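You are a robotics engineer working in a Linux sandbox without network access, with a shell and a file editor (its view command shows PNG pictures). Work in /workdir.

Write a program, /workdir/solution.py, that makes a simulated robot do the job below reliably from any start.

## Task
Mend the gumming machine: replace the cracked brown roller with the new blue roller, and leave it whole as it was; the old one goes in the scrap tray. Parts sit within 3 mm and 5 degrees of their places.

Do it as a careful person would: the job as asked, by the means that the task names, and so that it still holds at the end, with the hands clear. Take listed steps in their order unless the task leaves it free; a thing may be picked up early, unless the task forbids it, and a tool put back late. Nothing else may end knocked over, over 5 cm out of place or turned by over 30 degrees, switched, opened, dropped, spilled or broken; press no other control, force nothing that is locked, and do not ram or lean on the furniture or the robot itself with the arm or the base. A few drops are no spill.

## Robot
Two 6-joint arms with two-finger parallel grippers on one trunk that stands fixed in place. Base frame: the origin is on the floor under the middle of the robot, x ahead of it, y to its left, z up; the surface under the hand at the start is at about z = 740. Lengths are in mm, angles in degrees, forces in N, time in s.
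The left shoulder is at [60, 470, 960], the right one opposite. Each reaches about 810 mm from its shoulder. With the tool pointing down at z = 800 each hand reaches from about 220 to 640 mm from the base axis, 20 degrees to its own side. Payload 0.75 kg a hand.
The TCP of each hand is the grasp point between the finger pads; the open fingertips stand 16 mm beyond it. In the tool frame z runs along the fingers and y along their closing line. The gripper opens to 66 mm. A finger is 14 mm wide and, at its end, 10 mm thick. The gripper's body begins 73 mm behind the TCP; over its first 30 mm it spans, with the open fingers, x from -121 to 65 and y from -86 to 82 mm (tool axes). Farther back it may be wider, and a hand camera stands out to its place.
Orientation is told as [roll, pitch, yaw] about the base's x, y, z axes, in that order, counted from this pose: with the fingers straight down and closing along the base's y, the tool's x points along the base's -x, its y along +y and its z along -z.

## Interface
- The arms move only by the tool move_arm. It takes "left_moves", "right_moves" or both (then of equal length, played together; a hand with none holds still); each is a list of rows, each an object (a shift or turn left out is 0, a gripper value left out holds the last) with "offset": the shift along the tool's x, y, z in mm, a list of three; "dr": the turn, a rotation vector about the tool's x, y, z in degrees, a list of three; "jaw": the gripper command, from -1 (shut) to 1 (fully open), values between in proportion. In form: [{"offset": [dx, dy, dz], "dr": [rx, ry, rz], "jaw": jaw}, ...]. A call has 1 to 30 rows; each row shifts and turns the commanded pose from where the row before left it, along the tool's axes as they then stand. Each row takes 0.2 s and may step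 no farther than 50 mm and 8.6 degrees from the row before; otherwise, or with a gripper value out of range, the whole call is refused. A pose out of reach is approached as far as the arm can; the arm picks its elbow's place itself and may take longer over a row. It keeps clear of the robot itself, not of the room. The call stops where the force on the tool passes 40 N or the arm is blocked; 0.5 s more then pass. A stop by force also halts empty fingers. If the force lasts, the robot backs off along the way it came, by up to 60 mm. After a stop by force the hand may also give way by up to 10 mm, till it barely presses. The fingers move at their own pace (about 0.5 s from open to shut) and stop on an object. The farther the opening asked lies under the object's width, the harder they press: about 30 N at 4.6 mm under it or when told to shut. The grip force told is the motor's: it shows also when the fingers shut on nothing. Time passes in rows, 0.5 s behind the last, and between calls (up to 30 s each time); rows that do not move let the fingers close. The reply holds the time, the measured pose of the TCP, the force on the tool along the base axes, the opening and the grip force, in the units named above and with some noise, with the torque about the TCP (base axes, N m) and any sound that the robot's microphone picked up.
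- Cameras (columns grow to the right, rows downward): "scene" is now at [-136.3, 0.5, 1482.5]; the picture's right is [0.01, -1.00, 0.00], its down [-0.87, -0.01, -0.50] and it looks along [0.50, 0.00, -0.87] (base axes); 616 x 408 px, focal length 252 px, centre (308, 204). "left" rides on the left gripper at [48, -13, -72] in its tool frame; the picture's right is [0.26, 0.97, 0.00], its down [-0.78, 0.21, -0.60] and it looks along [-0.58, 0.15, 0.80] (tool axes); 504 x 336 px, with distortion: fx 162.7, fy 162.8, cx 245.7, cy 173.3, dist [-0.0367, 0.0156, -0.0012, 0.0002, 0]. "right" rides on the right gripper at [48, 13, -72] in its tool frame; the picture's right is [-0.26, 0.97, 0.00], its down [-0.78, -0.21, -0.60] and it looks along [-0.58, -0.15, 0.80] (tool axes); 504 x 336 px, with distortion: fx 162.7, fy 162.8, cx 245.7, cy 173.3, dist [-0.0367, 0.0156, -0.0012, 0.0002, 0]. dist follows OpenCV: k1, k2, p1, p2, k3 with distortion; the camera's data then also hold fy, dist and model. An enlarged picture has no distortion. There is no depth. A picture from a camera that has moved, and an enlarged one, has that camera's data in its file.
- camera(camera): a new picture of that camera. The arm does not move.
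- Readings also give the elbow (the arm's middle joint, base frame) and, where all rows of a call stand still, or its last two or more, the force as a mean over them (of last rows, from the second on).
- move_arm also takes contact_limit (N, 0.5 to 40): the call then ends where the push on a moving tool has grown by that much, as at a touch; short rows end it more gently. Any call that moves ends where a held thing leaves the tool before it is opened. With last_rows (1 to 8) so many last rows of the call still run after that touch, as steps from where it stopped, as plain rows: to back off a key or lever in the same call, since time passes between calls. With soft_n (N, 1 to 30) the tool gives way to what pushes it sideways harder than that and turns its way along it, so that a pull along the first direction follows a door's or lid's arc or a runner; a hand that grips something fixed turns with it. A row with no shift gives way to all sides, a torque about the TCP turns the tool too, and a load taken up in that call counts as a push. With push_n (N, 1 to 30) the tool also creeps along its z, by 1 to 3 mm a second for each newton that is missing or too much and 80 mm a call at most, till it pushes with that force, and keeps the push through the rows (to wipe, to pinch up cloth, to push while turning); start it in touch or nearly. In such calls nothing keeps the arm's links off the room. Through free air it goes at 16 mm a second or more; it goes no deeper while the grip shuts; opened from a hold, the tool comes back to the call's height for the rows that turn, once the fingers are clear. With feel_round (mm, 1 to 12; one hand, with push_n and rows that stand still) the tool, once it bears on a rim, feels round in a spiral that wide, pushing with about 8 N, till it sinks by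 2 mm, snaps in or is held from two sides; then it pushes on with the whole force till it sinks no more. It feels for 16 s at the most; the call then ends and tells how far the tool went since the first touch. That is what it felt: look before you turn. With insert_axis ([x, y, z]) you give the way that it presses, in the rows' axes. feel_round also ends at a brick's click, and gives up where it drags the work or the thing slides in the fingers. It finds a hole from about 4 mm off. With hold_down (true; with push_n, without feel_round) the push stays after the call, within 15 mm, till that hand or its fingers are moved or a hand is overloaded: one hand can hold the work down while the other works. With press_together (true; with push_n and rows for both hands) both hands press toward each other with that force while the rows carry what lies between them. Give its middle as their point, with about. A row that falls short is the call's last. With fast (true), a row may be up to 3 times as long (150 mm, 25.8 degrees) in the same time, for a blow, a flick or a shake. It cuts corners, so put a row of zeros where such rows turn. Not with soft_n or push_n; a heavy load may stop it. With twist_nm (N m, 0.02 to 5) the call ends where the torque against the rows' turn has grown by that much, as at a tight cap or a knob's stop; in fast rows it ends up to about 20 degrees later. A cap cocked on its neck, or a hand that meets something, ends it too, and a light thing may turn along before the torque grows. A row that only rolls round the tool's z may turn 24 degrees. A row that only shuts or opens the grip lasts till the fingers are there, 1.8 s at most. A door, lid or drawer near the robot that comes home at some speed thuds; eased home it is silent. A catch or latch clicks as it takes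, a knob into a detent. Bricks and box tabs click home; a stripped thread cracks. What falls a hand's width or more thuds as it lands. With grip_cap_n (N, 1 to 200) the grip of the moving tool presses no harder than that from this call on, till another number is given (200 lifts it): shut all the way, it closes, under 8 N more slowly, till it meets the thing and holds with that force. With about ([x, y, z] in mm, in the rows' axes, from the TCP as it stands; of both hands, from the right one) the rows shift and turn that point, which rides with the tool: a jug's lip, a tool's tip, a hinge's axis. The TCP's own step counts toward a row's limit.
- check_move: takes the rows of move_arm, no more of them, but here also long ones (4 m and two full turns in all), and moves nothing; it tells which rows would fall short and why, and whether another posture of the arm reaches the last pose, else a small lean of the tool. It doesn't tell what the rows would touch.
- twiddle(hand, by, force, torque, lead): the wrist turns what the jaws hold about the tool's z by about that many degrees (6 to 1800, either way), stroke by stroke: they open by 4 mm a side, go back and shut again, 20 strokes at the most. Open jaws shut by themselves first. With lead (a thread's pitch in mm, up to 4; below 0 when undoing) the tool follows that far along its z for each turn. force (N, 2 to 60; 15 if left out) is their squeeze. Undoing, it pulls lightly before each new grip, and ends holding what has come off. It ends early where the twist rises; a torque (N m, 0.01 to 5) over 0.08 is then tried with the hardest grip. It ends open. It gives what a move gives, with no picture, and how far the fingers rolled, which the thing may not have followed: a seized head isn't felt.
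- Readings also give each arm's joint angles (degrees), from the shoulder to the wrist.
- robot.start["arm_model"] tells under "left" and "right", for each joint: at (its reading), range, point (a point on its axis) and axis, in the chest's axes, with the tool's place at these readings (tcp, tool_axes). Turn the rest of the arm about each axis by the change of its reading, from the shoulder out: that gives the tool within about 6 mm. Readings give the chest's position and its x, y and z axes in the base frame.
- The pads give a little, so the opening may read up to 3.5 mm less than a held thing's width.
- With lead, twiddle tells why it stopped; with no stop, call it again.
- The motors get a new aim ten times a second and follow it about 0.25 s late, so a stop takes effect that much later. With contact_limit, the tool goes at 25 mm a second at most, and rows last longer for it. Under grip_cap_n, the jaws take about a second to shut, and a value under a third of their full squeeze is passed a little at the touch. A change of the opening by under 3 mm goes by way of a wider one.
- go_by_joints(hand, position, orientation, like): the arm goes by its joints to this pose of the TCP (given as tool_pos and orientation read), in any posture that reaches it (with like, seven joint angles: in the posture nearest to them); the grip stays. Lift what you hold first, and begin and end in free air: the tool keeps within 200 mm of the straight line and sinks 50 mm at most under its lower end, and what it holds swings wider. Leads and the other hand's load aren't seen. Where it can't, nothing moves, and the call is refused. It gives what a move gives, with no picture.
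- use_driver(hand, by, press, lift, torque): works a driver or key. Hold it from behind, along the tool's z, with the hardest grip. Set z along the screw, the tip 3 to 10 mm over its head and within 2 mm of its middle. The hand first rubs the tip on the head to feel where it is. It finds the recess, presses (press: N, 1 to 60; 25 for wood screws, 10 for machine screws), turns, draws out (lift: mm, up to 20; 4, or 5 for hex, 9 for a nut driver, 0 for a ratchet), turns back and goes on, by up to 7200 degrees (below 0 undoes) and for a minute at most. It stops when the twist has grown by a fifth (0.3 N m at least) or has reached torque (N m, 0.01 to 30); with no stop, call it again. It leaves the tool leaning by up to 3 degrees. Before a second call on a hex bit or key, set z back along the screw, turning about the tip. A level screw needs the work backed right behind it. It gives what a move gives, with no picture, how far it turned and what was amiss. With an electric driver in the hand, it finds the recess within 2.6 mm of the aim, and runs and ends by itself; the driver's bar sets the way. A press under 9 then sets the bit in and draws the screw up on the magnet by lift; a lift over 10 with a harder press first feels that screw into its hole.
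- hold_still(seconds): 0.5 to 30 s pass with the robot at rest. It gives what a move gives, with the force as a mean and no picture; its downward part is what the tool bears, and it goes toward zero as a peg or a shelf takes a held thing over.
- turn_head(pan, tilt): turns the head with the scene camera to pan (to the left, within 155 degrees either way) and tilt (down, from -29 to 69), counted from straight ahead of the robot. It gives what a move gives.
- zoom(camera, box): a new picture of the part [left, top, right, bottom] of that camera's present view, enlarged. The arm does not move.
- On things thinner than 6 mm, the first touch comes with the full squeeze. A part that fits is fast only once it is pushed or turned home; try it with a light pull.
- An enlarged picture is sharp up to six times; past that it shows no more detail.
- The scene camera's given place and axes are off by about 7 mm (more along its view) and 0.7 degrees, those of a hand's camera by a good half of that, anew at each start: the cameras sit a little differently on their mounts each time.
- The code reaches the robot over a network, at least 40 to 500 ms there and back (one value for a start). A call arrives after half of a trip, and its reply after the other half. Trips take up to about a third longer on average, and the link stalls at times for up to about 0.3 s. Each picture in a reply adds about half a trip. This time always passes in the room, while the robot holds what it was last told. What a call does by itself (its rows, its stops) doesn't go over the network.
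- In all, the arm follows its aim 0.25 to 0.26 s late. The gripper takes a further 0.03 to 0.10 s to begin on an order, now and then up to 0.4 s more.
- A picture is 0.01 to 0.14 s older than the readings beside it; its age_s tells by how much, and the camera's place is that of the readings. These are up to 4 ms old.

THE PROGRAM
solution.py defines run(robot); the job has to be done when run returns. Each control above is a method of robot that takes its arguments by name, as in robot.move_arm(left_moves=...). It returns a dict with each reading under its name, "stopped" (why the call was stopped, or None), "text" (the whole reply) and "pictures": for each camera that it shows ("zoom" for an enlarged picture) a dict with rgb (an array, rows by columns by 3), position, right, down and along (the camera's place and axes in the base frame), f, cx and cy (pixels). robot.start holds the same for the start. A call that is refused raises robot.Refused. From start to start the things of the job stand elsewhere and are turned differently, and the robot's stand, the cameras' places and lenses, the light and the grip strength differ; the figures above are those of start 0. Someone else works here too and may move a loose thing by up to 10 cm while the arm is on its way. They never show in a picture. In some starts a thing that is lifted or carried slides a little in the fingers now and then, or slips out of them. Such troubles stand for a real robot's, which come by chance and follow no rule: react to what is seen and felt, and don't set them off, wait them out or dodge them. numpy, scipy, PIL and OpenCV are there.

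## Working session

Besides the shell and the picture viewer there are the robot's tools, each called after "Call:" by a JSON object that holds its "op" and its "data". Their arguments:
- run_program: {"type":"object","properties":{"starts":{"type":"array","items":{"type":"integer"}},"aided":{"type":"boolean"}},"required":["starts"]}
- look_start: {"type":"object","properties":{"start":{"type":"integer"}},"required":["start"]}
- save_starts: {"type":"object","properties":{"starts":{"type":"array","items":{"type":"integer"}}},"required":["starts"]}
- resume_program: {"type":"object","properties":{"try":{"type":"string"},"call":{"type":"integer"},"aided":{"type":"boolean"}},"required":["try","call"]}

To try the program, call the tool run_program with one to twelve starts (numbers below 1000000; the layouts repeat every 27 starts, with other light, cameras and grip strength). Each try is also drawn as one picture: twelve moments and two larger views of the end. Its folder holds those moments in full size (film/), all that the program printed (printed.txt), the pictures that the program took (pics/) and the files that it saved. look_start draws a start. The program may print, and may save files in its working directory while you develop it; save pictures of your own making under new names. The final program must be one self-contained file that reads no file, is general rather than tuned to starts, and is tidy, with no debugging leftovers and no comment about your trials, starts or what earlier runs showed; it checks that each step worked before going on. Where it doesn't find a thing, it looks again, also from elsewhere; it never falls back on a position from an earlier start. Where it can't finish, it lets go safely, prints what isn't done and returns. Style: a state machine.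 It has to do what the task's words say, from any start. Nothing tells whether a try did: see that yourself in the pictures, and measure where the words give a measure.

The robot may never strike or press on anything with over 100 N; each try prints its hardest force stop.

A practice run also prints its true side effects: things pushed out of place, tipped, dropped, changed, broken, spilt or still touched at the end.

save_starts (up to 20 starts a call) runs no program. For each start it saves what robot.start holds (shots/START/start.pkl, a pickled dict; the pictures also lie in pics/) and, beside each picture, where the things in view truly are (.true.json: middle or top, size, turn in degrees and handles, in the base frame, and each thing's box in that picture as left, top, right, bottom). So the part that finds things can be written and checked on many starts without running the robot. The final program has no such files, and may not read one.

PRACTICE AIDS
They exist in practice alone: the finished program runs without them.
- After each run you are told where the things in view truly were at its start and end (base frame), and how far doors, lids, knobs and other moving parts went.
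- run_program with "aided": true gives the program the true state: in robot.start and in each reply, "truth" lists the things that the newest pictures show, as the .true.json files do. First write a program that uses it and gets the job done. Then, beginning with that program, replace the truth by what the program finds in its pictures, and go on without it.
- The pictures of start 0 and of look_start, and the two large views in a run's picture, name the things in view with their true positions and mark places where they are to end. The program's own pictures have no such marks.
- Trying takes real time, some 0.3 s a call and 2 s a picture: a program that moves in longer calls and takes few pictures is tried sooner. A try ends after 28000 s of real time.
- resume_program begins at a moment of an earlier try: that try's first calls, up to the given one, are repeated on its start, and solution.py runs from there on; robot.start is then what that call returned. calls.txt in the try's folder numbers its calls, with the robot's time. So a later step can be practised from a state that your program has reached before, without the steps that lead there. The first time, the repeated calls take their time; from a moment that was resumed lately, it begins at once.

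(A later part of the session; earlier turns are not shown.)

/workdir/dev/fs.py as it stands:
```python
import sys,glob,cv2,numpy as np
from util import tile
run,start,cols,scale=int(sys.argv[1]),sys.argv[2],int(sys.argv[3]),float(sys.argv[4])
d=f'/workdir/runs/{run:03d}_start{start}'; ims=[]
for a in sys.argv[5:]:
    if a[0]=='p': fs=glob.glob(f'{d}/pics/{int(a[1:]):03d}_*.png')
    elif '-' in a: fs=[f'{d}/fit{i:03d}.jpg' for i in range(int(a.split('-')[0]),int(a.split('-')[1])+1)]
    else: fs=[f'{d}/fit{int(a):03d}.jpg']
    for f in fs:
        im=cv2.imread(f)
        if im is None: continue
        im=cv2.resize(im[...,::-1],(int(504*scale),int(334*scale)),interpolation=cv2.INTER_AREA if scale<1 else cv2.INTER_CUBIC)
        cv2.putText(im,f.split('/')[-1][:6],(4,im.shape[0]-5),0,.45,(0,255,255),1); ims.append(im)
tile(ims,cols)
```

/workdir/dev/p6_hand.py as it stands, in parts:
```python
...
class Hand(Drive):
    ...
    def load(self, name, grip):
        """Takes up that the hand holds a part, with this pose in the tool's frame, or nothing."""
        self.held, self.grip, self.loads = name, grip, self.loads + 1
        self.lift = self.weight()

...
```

```bash
cd /workdir/dev; python fs.py 17 2 3 1.0 21 32 44 162 141 p75; grep -E "fit" ../runs/017_start2/log.txt | grep -E "right cap" | head -12 | cut -c1-200; python - <<'EOF'
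import pickle
L=pickle.load(open('/workdir/runs/017_start2/log.pkl','rb'))['log']
for i in (73,74,75,76,77,78,80,86,88):
    print(i+1,L[i][0],[t['centre'] for t in L[i][2].get('truth',[]) if 'cap' in t['name']], L[i][2].get('right_tool_pos'))
EOF
```

```text
76   fit [21] right cap sc 0.59 rig0.65/20 mac0.62/64 bro0.42/11 ste0.42/14 tra0.70/68 res0.35/18 x [-0.4 -1.8 -0.2  0.2  0.   0.   0.1  0.3  0.1 -0.3  0.  -0. ] err[-1.8 -7.8  2.1  0.5] 1.0s
91   fit [30] right cap sc 0.29 rig0.34/13 x [ 0.3 -0.2 -0. ] err[-1.5 -7.   0.   0.7] 0.2s
91   fit [31] right cap sc 0.29 rig0.34/13 x [ 0.3 -0.2 -0. ] err[-1.4 -7.   0.   0.7] 0.2s
92   fit [32] right cap sc 0.19 rig0.22/14 x [-0.6  0.1  0. ] err[-2.4 -6.7  0.   0.7] 0.1s
92   fit [33] right cap sc 0.19 rig0.22/14 x [-0.6  0.1  0. ] err[-2.3 -6.7  0.   0.7] 0.1s
93   fit [34] right cap sc 0.32 rig0.36/14 x [-4.3 -0.   5.6] err[ 0.8 -2.7 -0.   6.4] 0.1s
93   fit [35] right cap sc 0.29 rig0.33/14 x [-4.9 -0.8  5.4] err[ 0.2 -3.5 -0.   6.1] 0.1s
94   fit [36] right cap sc 0.05 rig0.06/13 x [ 0.3  0.2 -0.4] err[ 21.2  -4.3  -0.  -38.1] 0.2s
94   fit [37] right cap sc 0.05 rig0.06/13 x [ 0.2 -0.1 -0.3] err[ 20.9  -4.5  -0.  -38. ] 0.1s
95   fit [38] right cap sc 0.10 rig0.10/26 x [-1.7  4.1 17.6] err[-27.2   0.3  -0.   -5.1] 0.2s
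95   fit [39] right cap sc 0.11 rig0.12/26 x [-1.5  4.  17.9] err[-27.    0.2  -0.   -4.8] 0.2s
98   fit [40] right cap sc 0.05 rig0.05/13 x [ 0.  -0.   1.9] err[ 11.1  -8.7  -0.  -57.3] 0.1s
74 move_arm [[333.0, 96.0, 752.0], [452.0, -398.0, 909.0]] [451.9, -397.2, 920.5]
75 move_arm [[333.0, 96.0, 752.0], [452.0, -398.0, 806.0]] [449.8, -393.5, 817.6]
76 zoom [[333.0, 96.0, 752.0], [452.0, -398.0, 805.0]] None
77 zoom [[333.0, 96.0, 752.0], [451.0, -398.0, 805.0]] None
78 move_arm [[333.0, 96.0, 752.0], [450.0, -391.0, 759.0]] [448.3, -383.9, 770.7]
79 move_arm [[333.0, 96.0, 752.0], [451.0, -389.0, 759.0]] [448.6, -382.7, 770.0]
81 move_arm [[333.0, 96.0, 752.0], [453.0, -391.0, 760.0]] [450.4, -384.0, 771.7]
87 move_arm [[333.0, 96.0, 752.0], [455.0, -392.0, 752.0]] [452.7, -384.6, 763.8]
89 move_arm [[333.0, 96.0, 752.0], [455.0, -392.0, 752.0]] [457.1, -384.4, 799.9]
```

View /workdir/pics/sheet.png

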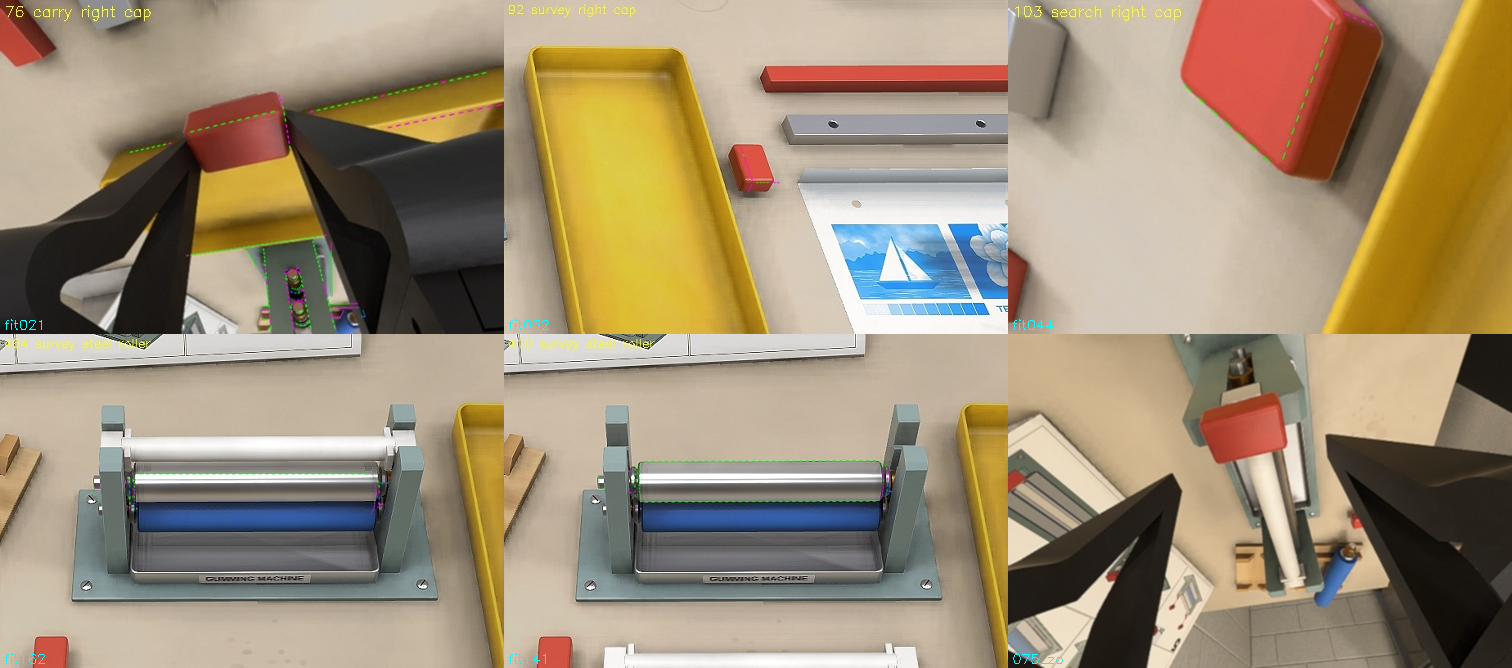

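```bash
cd /workdir/runs; awk '($1>=425 && $1<=482) || ($1>=506 && $1<=524)|| ($1>=561)' 017_start12/log.txt | cut -c1-175 | grep -v -E "pose|\] (tray|rest|brown)" | sed -E 's/ +/ /g' | head -120
```

```text
425 fit [173, 174] pipe sc 0.77 pip0.79/168 mac0.77/369 ste0.87/112 tra0.66/145 blu0.81/71 x [-0.2 -0.4 -0.1 -0.3 0.2 0.2 0. -0.3 0.7 0. -0.1 0. ] err[-0.6 0.7 1.1
425 ALIGN ('pipe', 'left')
427 nudge [ -0.5 1.5 140.6] miss [-0.3 1.4 -1.3 0.1 0.7 -0.3] F [-7.6 8.5 -1.3] lift 0.5 op 16.9
428 nudge [ 0.8 -0.5 141.2] miss [ 1.1 -0.4 -0.8 -0.6 0.2 -0.4] F [ 1.2 -0.5 1.3] lift 0.5 op 16.9
429 nudge [ 1.8 -1.4 146.2] miss [ 1.9 -1.2 4.2 -0.8 0.1 -0.2] F [-8.6 8. -1.1] lift 0.5 op 16.9
430 nudge [ 0.3 0.8 139.4] miss [ 0.5 0.8 -2.5 -0.1 0.7 -0.2] F [-0.4 -0.1 0.6] lift 0.5 op 16.9
431 nudge [ 2. -1.3 144.7] miss [ 2.1 -1.2 2.8 -0.5 0.4 -0.3] F [-0.8 0.3 0.3] lift 0.5 op 16.9
432 nudge [ -1.4 0.7 141.1] miss [-1.1 0.6 -0.6 0.2 1.2 -0.8] F [-7.1 6.5 -0.1] lift 0.5 op 16.9
434 fit [175, 176] pipe sc 0.79 pip0.79/165 mac0.82/351 ste0.87/108 tra0.65/144 blu0.82/71 x [ 0.3 -0.3 0. 0.2 0.2 0.1 0.1 -0.4 -0.1 0. -0.1 0. ] err[0.1 0.3 0.7 0.
435 nudge [ 0.2 0.1 137.5] miss [ 0.4 0. -4.4 0.2 1. -0.2] F [ 5.7 -4.8 0.8] lift 0.5 op 16.9
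436 nudge [ 0.9 1.2 134.4] miss [ 1.2 1.1 -7.5 0.1 0.9 0.1] F [ 11.3 -12.5 -1.6] lift 0.5 op 16.9
437 nudge [ 0.1 1. 138.7] miss [ 0.4 0.9 -3.2 0.1 0.9 -0.4] F [-4.3 3.7 -2.4] lift 0.5 op 16.9
438 nudge [ -0.1 0.8 141.7] miss [ 0.2 0.7 -0.2 -0. 0.9 -0.6] F [-4.7 4.3 -2. ] lift 0.5 op 16.9
439 nudge [ 0.6 0.3 142.7] miss [ 0.8 0.2 0.8 -0.1 0.8 -0.6] F [-0.8 -0.6 -1.1] lift 0.5 op 16.9
440 nudge [ 0.7 0.3 142.8] miss [ 0.9 0.2 0.9 -0.1 0.8 -0.6] F [-1. 0.4 -1. ] lift 0.5 op 16.9
442 fit [177, 178] pipe sc 0.78 pip0.79/164 mac0.78/355 ste0.88/111 tra0.64/146 blu0.82/72 x [ 0.2 -0.2 -0.1 0.3 0. 0.1 0.1 -0.2 -0.2 -0.1 -0.1 0. ] err[-0.2 0.2 0.3
443 nudge [ 1.1 0. 142.9] miss [ 1.3 0. 1. -0.2 0.7 -0.5] F [-0.2 0.1 -1.2] lift 0.5 op 16.9
444 nudge [ 1. 0.1 143. ] miss [ 1.3 0.1 1.1 -0.3 0.8 -0.6] F [ 2.9 -4.1 -0.8] lift 0.5 op 16.9
445 nudge [ 1.7 1.1 142.3] miss [ 1.9 1. 0.5 0. 0.5 -0.6] F [-0.2 3. -1.8] lift 0.5 op 16.9
446 nudge [ 1.8 1.1 142.3] miss [ 2. 1. 0.5 0.1 0.5 -0.5] F [-1.2 1.7 -2.1] lift 0.5 op 16.9
447 nudge [ 1.7 1. 142.4] miss [ 1.9 0.9 0.6 0.1 0.5 -0.5] F [ 3.5 -3.1 -0.1] lift 0.5 op 16.9
448 nudge [ 2.2 0.8 140.5] miss [ 2.2 0.7 -1.4 0.3 0.3 -0. ] F [ 4.3 -3.4 -1.3] lift 0.5 op 16.9
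450 fit [179, 180] pipe sc 0.78 pip0.80/164 mac0.79/350 ste0.87/110 tra0.67/144 blu0.83/71 x [ 0.2 -0. -0. 0.2 0.1 0.1 0. 0.1 -0.1 0. -0.1 -0. ] err[ 0.1 0. 0.3
451 nudge [ 1.1 0.8 138.2] miss [ 1.2 0.8 -3.7 0.2 0.3 -0.2] F [ 6.8 -8.3 0.3] lift 0.5 op 16.9
452 nudge [ 0.5 0.8 138. ] miss [ 0.7 0.7 -3.9 0.3 0.4 -0.3] F [-0.7 1.3 -2.2] lift 0.5 op 16.9
453 nudge [ -0.4 0.6 141.3] miss [-0.2 0.5 -0.5 0.3 0.7 -0.5] F [-5.5 5. -2.1] lift 0.5 op 16.9
454 nudge [ 1. -0.8 144.2] miss [ 1.1 -0.8 2.3 -0.1 0.4 -0.3] F [-0.9 -0.4 -1. ] lift 0.5 op 16.9
455 nudge [ -0.8 0.5 141.3] miss [-0.6 0.4 -0.5 0.3 0.8 -0.4] F [ 0.7 -1.8 -0.1] lift 0.5 op 16.9
456 nudge [ 0.4 -0.2 141.2] miss [ 0.5 -0.2 -0.7 0.1 0.7 -0.1] F [ 6. -5.2 -0.4] lift 0.5 op 16.9
458 fit [181, 182] pipe sc 0.78 pip0.79/165 mac0.79/350 ste0.88/109 tra0.65/144 blu0.83/71 x [-0.2 -0.1 -0.2 0.1 0.1 0. 0.1 -0. -0.1 -0.1 -0.1 -0. ] err[ 0.2 0.1 -0.4
458 INSERT ('pipe', 'left')
459 creep [ 0.6 0. 136.6] miss [ 0.6 0. -1.1 -0.1 0.3 -0.1] F [ 7.6 -7.1 2.1] lift 0.5 op 16.9
460 creep [ 0.6 0.1 136.5] miss [ 0.6 0.1 2.5 -0.1 0.3 -0.1] F [-2.5 2.6 -0.9] lift 1.1 op 16.9
461 creep [ 0.8 -0.5 136. ] miss [ 0.9 -0.5 2. -0.2 0.1 -0.2] F [ 5.4 -4.1 1.8] lift 0.2 op 16.9
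462 creep [ 0.9 -0. 134.8] miss [ 1.1 0. 0.8 -0.4 0.4 -0.1] F [ 2.2 -2.6 0.1] lift -0.4 op 16.9
463 creep [ 0.9 -0. 131.1] miss [ 1.1 0.1 2.3 -0.7 0.4 -0. ] F [ 4.6 -3.8 1.8] lift 0.5 op 16.9
464 creep [ 0.9 0.9 124.7] miss [ 1.2 1. -0.2 -0.6 0.6 -0. ] F [-4. 3.9 1.9] lift -0.1 op 16.9
465 creep [ 0.5 0.9 118.9] miss [ 0.7 0.9 -1.1 -0.3 0.3 -0.1] F [ 3.9 -3.1 1. ] lift 0.3 op 16.9
466 nudge [ 0.7 0.8 117. ] miss [ 1. 0.9 -3. -0.4 0.2 -0.1] F [ 2.4 -1.6 0.5] lift 0.5 op 16.9
467 nudge [ 0.9 -0.9 123.9] miss [ 1. -0.8 4. -0.5 0.5 -0.2] F [-4.5 4.4 -0.7] lift 0.5 op 16.9
468 nudge [ 0.9 -0.4 121.1] miss [ 1.1 -0.3 1.1 -0.5 0.4 -0.3] F [ 2.4 -1.9 1.9] lift 0.5 op 16.9
469 nudge [ 1.1 0.7 120.4] miss [ 1.3 0.7 0.5 -0.3 0.6 -0.3] F [-5.4 5.6 0.6] lift 0.5 op 16.9
470 creep [ 1. 0.5 118.2] miss [ 1.2 0.6 0.9 -0.5 0.5 -0.2] F [ 1.6 -1.8 1.4] lift 0.5 op 16.9
471 creep [ 0.9 0.6 115. ] miss [ 1.2 0.6 0.1 -0.4 0.8 -0.2] F [-8.1 8. 2. ] lift 0.3 op 16.9
472 creep [ 1. 0.6 114.2] miss [ 1.1 0.6 2.4 -0.1 0.5 -0.3] F [-0.2 1.1 3.6] lift 0.5 op 16.9
473 creep [ 1.3 -0.3 113.2] miss [ 1.5 -0.2 2. -0.6 0.5 -0.1] F [ 5.4 -4.3 6.1] lift -0.3 op 16.9
474 creep [ 1.3 -0.3 113. ] miss [ 1.2 -0.3 3. -0.1 0.2 0.1] F [ 2.9 -0.5 6.8] lift -0.9 op 16.9
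475 creep [ 1.1 -0.3 113.1] miss [ 1.2 -0.1 3.1 -0.7 0.1 0.2] F [-1.2 0.6 6.8] lift -2.0 op 16.9
475 RELEASE ('pipe', 'left')
478 SURVEY 
480 fit [183] blue roller sc 0.74 blu0.77/58 x [ 0. -0.] err[0. 0.3 0.2 0. ] 0.4s
480 fit [184] steel roller sc 0.82 ste0.85/57 x [-0.1 0. ] err[0. 0. 0.2 0. ] 0.2s
480 fit [185] pipe sc 0.64 pip0.65/138 x [ 0.1 -0.1 0.2] err[-0. -0.1 -0.1 0. ] 0.3s
482 fit [191] left cap sc 0.51 lef0.60/11 x [-0. 0. -0.] err[-0.6 -0.8 0. -0.2] 0.2s
482 fit [192] right cap sc 0.68 rig0.78/13 x [-0. -0. -0.] err[-1.1 -0.9 0. -0.5] 0.2s
482 CHOOSE 
482 move left cap left cost 1.2 take [-100.6 223.3 28.7 -90.2 -0. -8. ] put [ 0. 103.1 150.7 -90. -0. -8. ] 0.1s
482 REACH ('left cap', 'left')
506 fit [200, 201] left cap sc 0.74 lef0.51/20 mac0.73/489 ste0.79/67 pip0.76/194 tra0.76/114 blu0.79/62 x [ 0.1 -0.2 -0. -0.1 0. -0.1 0.1 0.2 1. 1.7 0. -0.1] err[
506 ALIGN ('left cap', 'left')
508 nudge [ 0.3 105.1 144.6] miss [ 0.3 0.2 -0.4 -0.2 -0.3 0.2] F [-0.1 0.2 -3.4] lift 0.1 op 37.0
510 fit [202, 203] left cap sc 0.71 lef0.54/24 mac0.72/487 ste0.77/67 pip0.66/181 tra0.75/120 blu0.78/64 x [ 0.1 -0.3 -0.1 -0.1 0.1 0.1 -0.1 -0.1 0.2 0.3 -0.1 -0. ] err[
510 INSERT ('left cap', 'left')
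511 creep [ 0.5 105.2 139. ] miss [ 0.4 0.3 -2.6 0. -0.6 0.3] F [ 8.1 -9.6 0. ] lift 0.1 op 37.0
512 creep [ 0.8 105.1 137.7] miss [ 0.6 0.2 0.6 -0.1 -0.7 0.1] F [ 1.1 -1.4 0.2] lift 1.2 op 37.0
513 creep [ 0.5 104.6 137.5] miss [ 0.4 -0.2 2.8 -0.3 -0.6 0.2] F [-6.3 5.7 1.8] lift 0.1 op 37.0
514 creep [ 1. 103.9 137. ] miss [ 0.9 -0.9 2.5 -0.5 -0.7 0.2] F [ 3.9 -3.4 7.7] lift -0.9 op 37.0
515 creep [ 1.1 103.9 136.8] miss [ 1. -0.8 2.8 -0.7 -0.9 0.2] F [ 6.1 -6.4 8.4] lift -1.8 op 37.0
516 creep [ 0.4 104.8 136.6] miss [ 0.3 0.1 2.8 -0.8 -0.9 0.1] F [-0.9 0.5 5. ] lift -2.8 op 37.0
517 HEARD snap
517 creep [ 0.9 104.9 136. ] miss [ 0.8 0.2 2.4 -0.9 -1. 0.2] F [ 2.8 -3.6 10.3] lift -3.8 op 37.0
517 RELEASE ('left cap', 'left')
520 SURVEY 
522 fit [204] blue roller sc 0.77 blu0.79/57 x [-0. 0.] err[0. 0.2 0.2 0. ] 0.3s
522 fit [205] steel roller sc 0.81 ste0.84/57 x [-0. -0.] err[0. 0. 0.2 0. ] 0.2s
522 fit [206] pipe sc 0.66 pip0.67/119 x [0. 0. 0.1] err[-0. -0.1 -0.1 0. ] 0.3s
522 fit [207] left cap sc 0.46 lef0.49/24 x [ 0. 0. 0. -0.1 0.1 -0.2] err[ 0. -0.1 0. -0.2] 0.2s
524 fit [213] right cap sc 0.69 rig0.79/13 x [-0. 0. -0.] err[-1.1 -0.9 0. -0.5] 0.2s
524 CHOOSE 
524 move right cap right cost 4.8 take [ -0.1 -341.5 29.6 -90.5 -0.3 -30. ] put [ -0. -103.6 151.6 -90. -0. -30. ] 0.1s
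524 REACH ('right cap', 'right')
561 fit [223, 224] right cap sc 0.67 rig0.75/35 mac0.66/353 ste0.80/58 pip0.67/138 lef0.53/24 tra0.61/164 blu0.78/58 x [ 0.3 0.3 -0.1 0.2 0.4 0.2 -0.1 -0.4 -0.4 -0.1 -0.
561 INSERT ('right cap', 'right')
562 creep [ 1.3 -105. 143. ] miss [ 1.2 -0.1 1.5 0.3 -0.5 0.2] F [-0.5 -1.4 2.3] lift 0.1 op 37.0
563 creep [ -0.3 -104.4 138.2] miss [-0.3 0.4 -1.8 0.4 0.1 0.2] F [3.2 4.9 1.2] lift -0.4 op 37.0
564 creep [ 0.1 -104.9 137.3] miss [ 0.1 -0.1 0.3 0.4 -0. 0.1] F [-2.4 -1.4 1.6] lift 0.4 op 37.0
565 creep [ 0.2 -105.1 136.2] miss [ 0.1 -0.3 1.9 0.4 -0. -0. ] F [-0.5 0.2 4.2] lift 0.1 op 37.0
566 creep [ 0.2 -105.1 135.7] miss [ 0.1 -0.3 2.5 0.4 -0. -0. ] F [-2.9 -2.3 5.3] lift -0.5 op 37.0
567 creep [ -0. -104.9 135.6] miss [-0.1 -0.1 2.9 0.4 -0.1 -0.2] F [1.1 3.3 8. ] lift -1.4 op 37.0
568 HEARD snap
568 creep [ -0.1 -105.5 134.5] miss [-0.2 -0.6 1.9 0.2 -0.3 -0.3] F [ 6.5 8. 11.6] lift -2.5 op 37.0
568 RELEASE ('right cap', 'right')
571 SURVEY 
573 fit [225] blue roller sc 0.78 blu0.81/57 x [0. 0.] err[0. 0.3 0.2 0. ] 0.4s
573 fit [226] steel roller sc 0.81 ste0.84/57 x [0. 0.] err[ 0. -0. 0.2 0. ] 0.2s
573 fit [227] pipe sc 0.65 pip0.66/106 x [-0.1 0. -0.1] err[-0. -0.2 -0.1 0. ] 0.3s
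573 fit [228] left cap sc 0.47 lef0.50/24 x [ 0. -0. 0. -0.1 0. -0.1] err[ 0. -0.1 0. -0.2] 0.2s
573 fit [229] right cap sc 0.58 rig0.61/32 x [ 0. 0.2 0. 0.1 -0.1 -1.1] err[ 0. -0.3 0. -0.1] 0.2s
575 CHOOSE 
```

```bash
cd /workdir/dev; ls; wc -l p*.py; cat mk.sh; cat guards.py; cat devlog.py
```

```text
a12.py
a13.py
a14.py
a15.py
a16.py
a17.py
a18.py
a19.py
a20.py
a21.py
a22.py
a23.py
a24.py
a25.py
a26.py
a27.py
a28.py
a29.py
a30.py
a31.py
a32.py
a33.py
an11.py
an7.py
armdata.py
base.py
bundle.py
devlog.py
exp10.py
exp8.py
fit0.py
fit_finger.py
fs.py
guards.py
kin.py
lg.sh
maps.py
mk.sh
models0.py
off.py
off2.py
old
p1_geometry.py
p2_shapes.py
p3_models.py
p4_vision.py
p5_arm.py
p6_hand.py
p7_world.py
p8_plan.py
p9_job.py
sheet.py
stop_choose.py
top.py
util.py
   75 p1_geometry.py
  113 p2_shapes.py
  117 p3_models.py
  274 p4_vision.py
  161 p5_arm.py
  148 p6_hand.py
  384 p7_world.py
  206 p8_plan.py
  312 p9_job.py
 1790 total
#!/bin/sh
cd /workdir/dev; cat p1_geometry.py p2_shapes.py p3_models.py p4_vision.py p5_arm.py p6_hand.py p7_world.py p8_plan.py p9_job.py "$@" > ../solution.py; cd /tmp; python -c "exec(open('/workdir/solution.py').read())"
MOST_MOVES, MOST_SETBACKS = 20, 4


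import pickle, time, traceback, os
np.set_printoptions(precision=1, suppress=True, linewidth=220)
_L = open('log.txt', 'w'); _S = dict(n=0, truth={}, draws=0, t=0, log=[], views=[])
def note(*a): print(_S['n'], *a, file=_L, flush=True)
_print = print
class Logged:
    def __init__(s, robot): s.r, s.start, s.Refused = robot, robot.start, robot.Refused
    def __getattr__(s, name):
        def call(**kw):
            r = getattr(s.r, name)(**kw); _S['n'] += 1
            _S['log'].append((name, kw, {k: v for k, v in r.items() if k not in ('pictures', 'text')}))
            if r.get('truth'): _S['truth'] = r['truth']
            if r.get('stopped'): note('STOP', r['stopped'])
            if r.get('heard'): note('HEARD', r['heard'])
            return r
        return call
def save_fit(fit, tag):
    n = 0; ids = []
    for v in fit.views:
        im = np.clip(v.rgb * [200, 185, 165], 0, 255).astype(np.uint8).copy()
        for e in getattr(fit, 'sets', []):
            if e.view is v:
                for i, (p, r) in enumerate(zip(e.pixel, e.run)):
                    good = fit.quality[n + i] > .12 and abs(fit.miss[n + i]) < 1.5
                    c = (0, 255, 0) if good else (0, 120, 255) if e.hidden[i] else (255, 0, 255)
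                    a, b = (p - .25 * r) * 16, (p + .25 * r) * 16
                    cv2.line(im, tuple(a.astype(int)), tuple(b.astype(int)), c, 1, cv2.LINE_AA, 4)
                n += len(e.pixel)
        cv2.putText(im, tag, (4, 16), 0, .5, (255, 255, 0), 1)
        cv2.imwrite('fit%03d.jpg' % _S['draws'], im[..., ::-1]); ids.append(_S['draws']); _S['draws'] += 1
    return ids
TRUE = {'blue roller': 'new blue roller', 'brown roller': 'cracked brown roller', 'steel roller': 'steel roller', 'pipe': 'gum pipe', 'left cap': 'keeper cap', 'right cap': 'keeper cap', 'tray': 'scrap tray', 'rest': 'roller rest'}
def vs_truth(name, T, M):
    ts = [t for t in _S['truth'] if t['name'] == TRUE.get(name)]
    if not ts or 'M' not in _S: return ''
    p = apply(inv(M), T[:3, 3]) + _S['M']
    t = min(ts, key=lambda t: np.linalg.norm(t['centre'] - p))
    if name == 'tray': return 'err%s' % np.r_[(p - t['centre'])[:2], wrap(yaw_of(T) - yaw_of(M) - t['yaw'], 180)]
    return 'err%s' % np.r_[p - t['centre'], wrap(yaw_of(T) - yaw_of(M) - 90 - t['yaw'], 180)]
_fit_init = Fit.__init__
def _init(self, *a, **k):
    t = time.process_time(); _fit_init(self, *a, **k)
    ids = save_fit(self, '%d %s %s' % (_S['n'], _S.get('state'), self.fitted[0]))
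    n = self.fitted[0]
    note('  fit', ids, n, 'sc %.2f' % self.score, ' '.join('%s%.2f/%d' % (k[:3], v, self.count[k]) for k, v in self.support.items() if self.count[k] > 3), 'x', self.x,
         vs_truth(n, self.frames[n], self.frames['machine']) if 'machine' in self.frames else '', '%.1fs' % (time.process_time() - t))
Fit.__init__ = _init
_nudge = Drive.nudge
def nudge(self, goal, share=0.7, gain=0.2):
    _nudge(self, goal, share, gain); J = _S['job']; M = inv(J.world.poses['machine'])
    T = M @ (self.tool @ self.grip if self.held else self.tool)
    note('   ', 'creep' if gain == 0 else 'nudge', T[:3, 3], 'miss', gap(goal, self.read), 'F', self.force, 'lift %.1f' % self.lift, 'op', self.opening)
Drive.nudge = nudge
def _wrap(name):
    f = getattr(Job, name)
    def g(self):
        _S['state'] = name; m = self.move
        note(name.upper(), (m.name, m.hand.side) if m and name not in ('survey', 'choose') else ''); t = time.process_time()
        try: r = f(self)
        except Setback as e: note('SETBACK', e); raise
        W = self.world; M = inv(W.poses['machine']) if 'machine' in W.poses else None
        if name == 'choose' and r and self.move:
            m = self.move; d = lambda T: np.r_[(M @ T)[:3, 3], yaw_of(T), np.degrees(np.arcsin((M @ T)[:2, 2]))]
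            note(' move', m.name, m.hand.side, 'cost %.1f' % m.cost, 'take', d(W.poses[m.name] @ m.taken @ m.grip), 'put', d(m.place @ m.grip), '%.1fs' % (time.process_time() - t))
        if name == 'survey':
            for n, T in W.poses.items():
                if n != 'machine': note('  pose', n, (M @ T)[:3, 3], '%.1f' % yaw_of(T), vs_truth(n, T, W.poses['machine']))
            _S.setdefault('maps', []).append((dict(W.poses), W.bench.copy(), W.clutter.astype(np.uint16)))
        if name in _S.get('stop', ()): return None
        return r
    g.__name__ = name; setattr(Job, name, g)
for _n in [n for n in 'prepare calibrate survey search choose reach grasp lift carry lay align insert release recover give_up'.split() if hasattr(Job, n)]: _wrap(_n)
def run(robot):
    for t in robot.start.get('truth', []):
        if t['name'] == 'steel roller': _S['M'] = np.array(t['centre']) - [0, 0, 79]
    J = _S['job'] = Job(Logged(robot))
    try: J.run()
    except Exception: note(traceback.format_exc()); print(traceback.format_exc()[-600:])
    finally:
        pickle.dump(dict(log=_S['log'], maps=_S.get('maps', [])[:1], faults={s: h.faults for s, h in J.hands.items()}), open('log.pkl', 'wb'))
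        print('calls', _S['n'], 'cpu %.0f' % time.process_time())
```

```bash
cd /workdir/dev; cat p1_geometry.py p2_shapes.py p3_models.py
```

```text
import itertools
from collections import namedtuple

import cv2
import numpy as np
from scipy import linalg, ndimage
from scipy.spatial.transform import Rotation

X, Y, Z = np.eye(3)


# ---------------------------------------------------------------- poses (4 x 4 matrices, mm and degrees)

def unit(v):
    v = np.asarray(v, float)
    return v / np.maximum(np.linalg.norm(v, axis=-1, keepdims=True), 1e-12)


def turn(rotvec):
    return cv2.Rodrigues(np.radians(np.asarray(rotvec, float)))[0]


def rotvec(R):
    return Rotation.from_matrix(R[:3, :3]).as_rotvec(degrees=True)


def pose(p=(0, 0, 0), R=np.eye(3)):
    T = np.eye(4)
    T[:3, :3], T[:3, 3] = R, p
    return T


def step(x):
    """The pose for three shifts and a rotation vector."""
    return pose(x[:3], turn(x[3:6]))


def unstep(T):
    return np.r_[T[:3, 3], rotvec(T)]


def inv(T):
    return pose(-T[:3, :3].T @ T[:3, 3], T[:3, :3].T)


def apply(T, points):
    return np.asarray(points, float) @ T[:3, :3].T + T[:3, 3]


def shifted(T, shift):
    T = T.copy()
    T[..., :3, 3] += shift
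    return T


def gap(A, B):
    """The shift and the turn from one pose to another, in the base's axes."""
    return np.r_[B[:3, 3] - A[:3, 3], rotvec(B[:3, :3] @ A[:3, :3].T)]


def bridged(A, gap_):
    return pose(A[:3, 3] + gap_[:3], turn(gap_[3:6]) @ A[:3, :3])


def flat(x, y, z, yaw):
    return pose((x, y, z), turn(Z * yaw))


def yaw_of(T):
    """The heading of a thing whose length lies along its y."""
    return float(np.degrees(np.arctan2(-T[0, 1], T[1, 1])))


def wrap(angle, period=360):
    return (angle + period / 2) % period - period / 2


# ---------------------------------------------------------------- shapes

class Solid:
    """A convex piece of one material: its bounding planes, and its edges as
    (end, end, rounding, normal of one face, normal of the other, faces meet in a visible crease)."""

    def __init__(self, material, normals, offsets, edges, corners):
        self.material, self.edges, self.corners = material, edges, np.array(corners, float)
        self.normals, self.offsets = np.array(normals, float), np.array(offsets, float)


def loft(material, low, high, rounding=0.0):
    """The convex solid between two outlines with the same number of corners."""
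    low, high = np.array(low, float), np.array(high, float)
    count, middle = len(low), (low.mean(0) + high.mean(0)) / 2
    anchors = np.vstack([low, low[0], high[0]])
    normals = unit(np.vstack([np.cross(np.roll(low, -1, 0) - low, high - low),
                              *[np.cross(ring[1] - ring[0], ring[2] - ring[1]) for ring in (low, high)]]))
    normals *= np.sign(np.sum(normals * (anchors - middle), 1, keepdims=True))
    offsets = np.sum(normals * anchors, 1)

    def corner(side, end):
        faces = [(side - 1) % count, side % count, count + end]
        return np.linalg.solve(normals[faces], offsets[faces] - rounding)

    edges = []
    for i in range(count):
        edges.append((corner(i, 0), corner(i, 1), rounding, normals[i], normals[(i - 1) % count], True))
        edges += [(corner(i, end), corner(i + 1, end), rounding, normals[i], normals[count + end], True)
                  for end in (0, 1)]
    return Solid(material, normals, offsets, edges, [*low, *high])


def prism(material, outline, y0, y1, rounding=0.0):
    """A convex outline in x and z, drawn out along y."""
    return loft(material, *[[(x, y, z) for x, z in outline] for y in (y0, y1)], rounding)


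def box(material, x0, x1, y0, y1, z0, z1, rounding=0.0):
    return prism(material, [(x0, z0), (x1, z0), (x1, z1), (x0, z1)], y0, y1, rounding)


def cylinder(material, radius, y0, y1, rounding=0.0):
    """A cylinder round the y axis."""
    y0, y1 = sorted((y0, y1))
    angles = np.arange(16) * np.pi / 8
    spokes = np.c_[np.cos(angles), 0 * angles, np.sin(angles)]
    edges = [(Y * (y0 + 2), Y * (y1 - 2), radius, side * Y, 0 * Y, False) for side in (1, -1)]
    for a, b in zip(spokes, np.roll(spokes, -1, 0)):
        reach = (radius - rounding) * 1.015
        for y, face in ((y0 + rounding, -Y), (y1 - rounding, Y)):
            edges.append((a * reach + Y * y, b * reach + Y * y, rounding, unit(a + b), face, False))
    return Solid(material, [*spokes, -Y, Y], [*[radius * 0.985] * 16, -y0, y1], edges,
                 [*(spokes * radius + Y * y0), *(spokes * radius + Y * y1)])


class Shape:
    """Solids that move as one, with points spread along their edges."""

    def __init__(self, solids, spacing=5.0):
        self.solids = solids
        self.corners = np.vstack([s.corners for s in solids])
        rows, self.material = [], []
        for solid in solids:
            for a, b, rounding, n1, n2, crease in solid.edges:
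                length = np.linalg.norm(b - a)
                count = int(np.ceil(length / spacing))
                for t in (np.arange(count) + 0.5) / count:
                    rows.append([*(a + t * (b - a)), *unit(b - a), *n1, *n2, rounding, length / count, crease])
                    self.material.append(solid.material)
        rows = np.array(rows).reshape(-1, 15)
        self.point, self.tangent, self.n1, self.n2 = np.split(rows[:, :12], 4, 1)
        self.rounding, self.length, self.crease = rows[:, 12], rows[:, 13], rows[:, 14] > 0
        self.material = np.array(self.material)
        self.seam = np.zeros(len(rows), bool)
        for solid in solids:
            def inside(a, b):
                return np.all((self.point + 0.2 * (a * self.n1 + b * self.n2)) @ solid.normals.T < solid.offsets, 1)
            self.seam |= (self.material == solid.material) & self.crease & (inside(1, -1) | inside(-1, 1)) & ~inside(1, 1)

    def outline(self, eye):
        """Edge points as they show from the eye: which ones, where, their outward direction, and
        whether they lie on the solid's outline (else on a crease)."""
        sight = eye - self.point
        round_ = ~self.n2.any(1)
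        across = unit(np.cross(self.tangent, sight))
        toward = sight - self.tangent * np.sum(sight * self.tangent, 1, keepdims=True)
        front1, front2 = np.sum(self.n1 * sight, 1) > 0, np.sum(self.n2 * sight, 1) > 0
        rim = round_ | (front1 != front2)
        side = np.where(round_, self.n1[:, 1], np.sum(across * (self.n1 + self.n2), 1))
        across *= np.where(side < 0, -1, 1)[:, None]
        sine = np.minimum(self.rounding / np.linalg.norm(toward, axis=1), 0.99)[:, None]
        bulge = np.where(rim[:, None], across * np.sqrt(1 - sine ** 2) + unit(toward) * sine, unit(self.n1 + self.n2))
        shown = np.flatnonzero((rim | (front1 & front2 & self.crease)) & ~self.seam)
        return shown, (self.point + bulge * self.rounding[:, None])[shown], across[shown], rim[shown]

    def hits(self, eye, rays):
        """For each ray from the eye: how far along it the shape is met (inf if not), and the material there."""
        nearest, material = np.full(len(rays), np.inf), np.full(len(rays), '', 'U8')
        for solid in self.solids:
            rate = rays @ solid.normals.T
            rate[np.abs(rate) < 1e-9] = 1e-9
            t = (solid.offsets - solid.normals @ eye) / rate
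            enter, leave = np.where(rate < 0, t, -np.inf).max(1), np.where(rate > 0, t, np.inf).min(1)
            met = (enter < leave) & (enter > 0) & (enter < nearest)
            nearest[met], material[met] = enter[met], solid.material
        return nearest, material

    def distance(self, points):
        """A lower bound on how far each point lies outside the shape."""
        return np.min([(points @ s.normals.T - s.offsets).max(-1) for s in self.solids], 0)


# ---------------------------------------------------------------- the things of the job (each with its length along y)

BOTH = (1, -1)
POST_TOP = 130.0
NOTCHES = (-75, 0, 75)


def machine():
    pan = box('metal', -47, 47, -94, 94, 6, 20)
    pan.edges = []
    solids = [box('green', -55, 55, -139.5, 139.5, 0, 6, 0.8), pan]
    post = [(11.75, 6), (32, 6), (32, POST_TOP - 4), (28, POST_TOP), (12.75, POST_TOP), (11.75, POST_TOP - 1)]
    for end in BOTH:
        solids.append(box('green', -8.75, 8.75, end * 97, end * 113, 6, 38))
        for side in BOTH:
            solids.append(prism('green', [(side * x, z) for x, z in post], end * 97, end * 113))
            solids.append(box('green', side * 8.75, side * 11.75, end * 97, end * 113, 6, 104))
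    return Shape(solids)


def roller(material, radius):
    solids = [cylinder(material, radius, -89.5, 89.5, 1.5)]
    for end in BOTH:
        solids += [cylinder('chrome', 11.5, end * 89.5, end * 93), cylinder('brass', 8, end * 93, end * 113),
                   cylinder('metal', 5, end * 113, end * 120)]
    return Shape(solids)


def pipe():
    solids = [cylinder('white', 9, -91.5, 91.5)]
    for end in BOTH:
        solids += [box('white', -14, 14, end * 91.5, end * 95.5, -9, 9), box('white', -11, 11, end * 97, end * 113, -9, 9)]
    return Shape(solids)


def cap():
    return Shape([box('red', -19, 19, -12, 12, -4, 12, 2.5), box('red', -11.3, 11.3, -7, 7, -12, -4)], 3)


def roller_rest():
    solids = [box('wood', -115, 115, -85, 85, 0, 8)]
    for side, end in itertools.product(BOTH, BOTH):
        for block in ((4.5, 70.5, 59, 16), (79.5, 115, 115, 91)):
            solids.append(prism('wood', [(side * x, z) for x, z in zip(block, (8, 8, 21, 21))], end * 54, end * 66))
    return Shape(solids)


def tray():
    floor, walls = box('yellow', -61, 61, -141, 141, 0, 4), []
    for side in BOTH:
        walls += [box('yellow', side * 60, side * 63, -133, 133, 0, 33.5), box('yellow', -53, 53, side * 140, side * 143, 0, 33.5)]
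    floor.edges = []
    for wall in walls:
        wall.edges = [e for e in wall.edges if np.linalg.norm(e[0] - e[1]) > 50 and np.any(np.abs(e[0][:2]) > (62, 142))]
    return Shape([floor, *walls])


SHAPES = {'machine': machine(), 'tray': tray(), 'rest': roller_rest(), 'brown roller': roller('brown', 18),
          'blue roller': roller('blue', 18), 'steel roller': roller('metal', 15), 'pipe': pipe(),
          'left cap': cap(), 'right cap': cap()}

# A part's kind, its place in the machine, its width between the pads, its middle's height over its foot, its weight.
Part = namedtuple('Part', 'kind seat width foot weight')
PARTS = {'brown roller': Part('roller', pose((0, 0, 46)), 36, 18, 2.5),
         'blue roller': Part('roller', pose((0, 0, 46)), 36, 18, 2.5),
         'steel roller': Part('roller', pose((0, 0, 79)), 30, 15, 4.5),
         'pipe': Part('pipe', pose((0, 0, 113)), 18, 9, 0.5),
         'left cap': Part('cap', pose((0, 105, 134)), 38, 12, 0.1),
         'right cap': Part('cap', pose((0, -105, 134)), 38, 12, 0.1)}


def grid(xs, ys, zs):
    return np.array(list(itertools.product(xs, ys, zs)), float)


def marks(name):
    """What tells a thing from afar: materials, each with its weight, points that show it and points beside that don't."""
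    if name == 'machine':
        return [('red', 0.5, grid([0], (-105, 105), [140]), grid((-50, 50), (-140, -70, 70, 140), [140])),
                ('green', 0.5, np.vstack([grid([-32], (-105, 105), (30, 70, 110)), grid([-45], (-127, 127), [6])]),
                 np.vstack([grid([-75], (-120, 0, 120), [0]), grid([-40], (-160, 160), [0])]))]
    if name in ('tray', 'rest'):
        material, x, y, z = ('yellow', 65, 145, 20) if name == 'tray' else ('wood', 115, 85, 8)
        xs, ys = np.linspace(15 - x, x - 15, 4), np.linspace(15 - y, y - 15, 4)
        return [(material, 1, grid(xs, ys, [z]), np.vstack([grid((-x - 22, x + 22), ys, [z]), grid(xs, (-y - 22, y + 22), [z])]))]
    if PARTS[name].kind == 'cap':
        return [('red', 1, grid((-8, 8), (-3, 3), [4]), np.vstack([grid((-34, 34), [0], [4]), grid((-14, 14), (-28, 28), [4])]))]
    ys, beside = np.linspace(-78, 78, 7), PARTS[name].width * 0.6 + 10
    material = SHAPES[name].solids[0].material.replace('metal', 'white')
    body = (material, 0.7, grid([0], ys, [0]), np.vstack([grid((-beside, beside), ys, [0]), grid((-3, 3), (-132, 132), [0])]))
    bushes = ('brass', 0.3, grid([0], (-103, 103), [0]), grid((-22, 22), (-103, 103), [0]))
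    return [body] if name == 'pipe' else [body, bushes]


def finger_tip(side):
    """The last 30 mm of a finger as the hand's camera sees it; its pad lies at y = 0."""
    tip = loft('black', [(8, 0, 15.7), (-1.9, 0, 15.7), (-1.9, side * 1.5, 15.7), (8, side * 1.5, 15.7)],
               [(14, side * 3, -14), (-12.5, side * 3, -14), (-12.5, side * 15, -14), (14, side * 15, -14)])
    tip.edges = [(*edge[:5], False) for edge in tip.edges if max(edge[0][2], edge[1][2]) > 0]
    return Shape([tip], 1.0)


def finger(side):
    return Shape([finger_tip(side).solids[0],
                  loft('black', [(14, side * 3, -14), (-12.5, side * 3, -14), (-12.5, side * 15, -14), (14, side * 15, -14)],
                       [(26, side * 12, -73), (-26, side * 12, -73), (-26, side * 45, -73), (26, side * 45, -73)])])


def gripper_body(sign):
    return Shape([box('black', -28, 28, -86, 86, -102, -73), box('black', -121, -28, -24, 24, -135, -80),
                  box('black', 42, 66, sign * 13 - 11, sign * 13 + 11, -90, -68), box('black', -32, 32, -32, 32, -230, -102)])


FINGERS = {side: finger(side) for side in BOTH}
BODIES = {'left': gripper_body(-1), 'right': gripper_body(1)}
```

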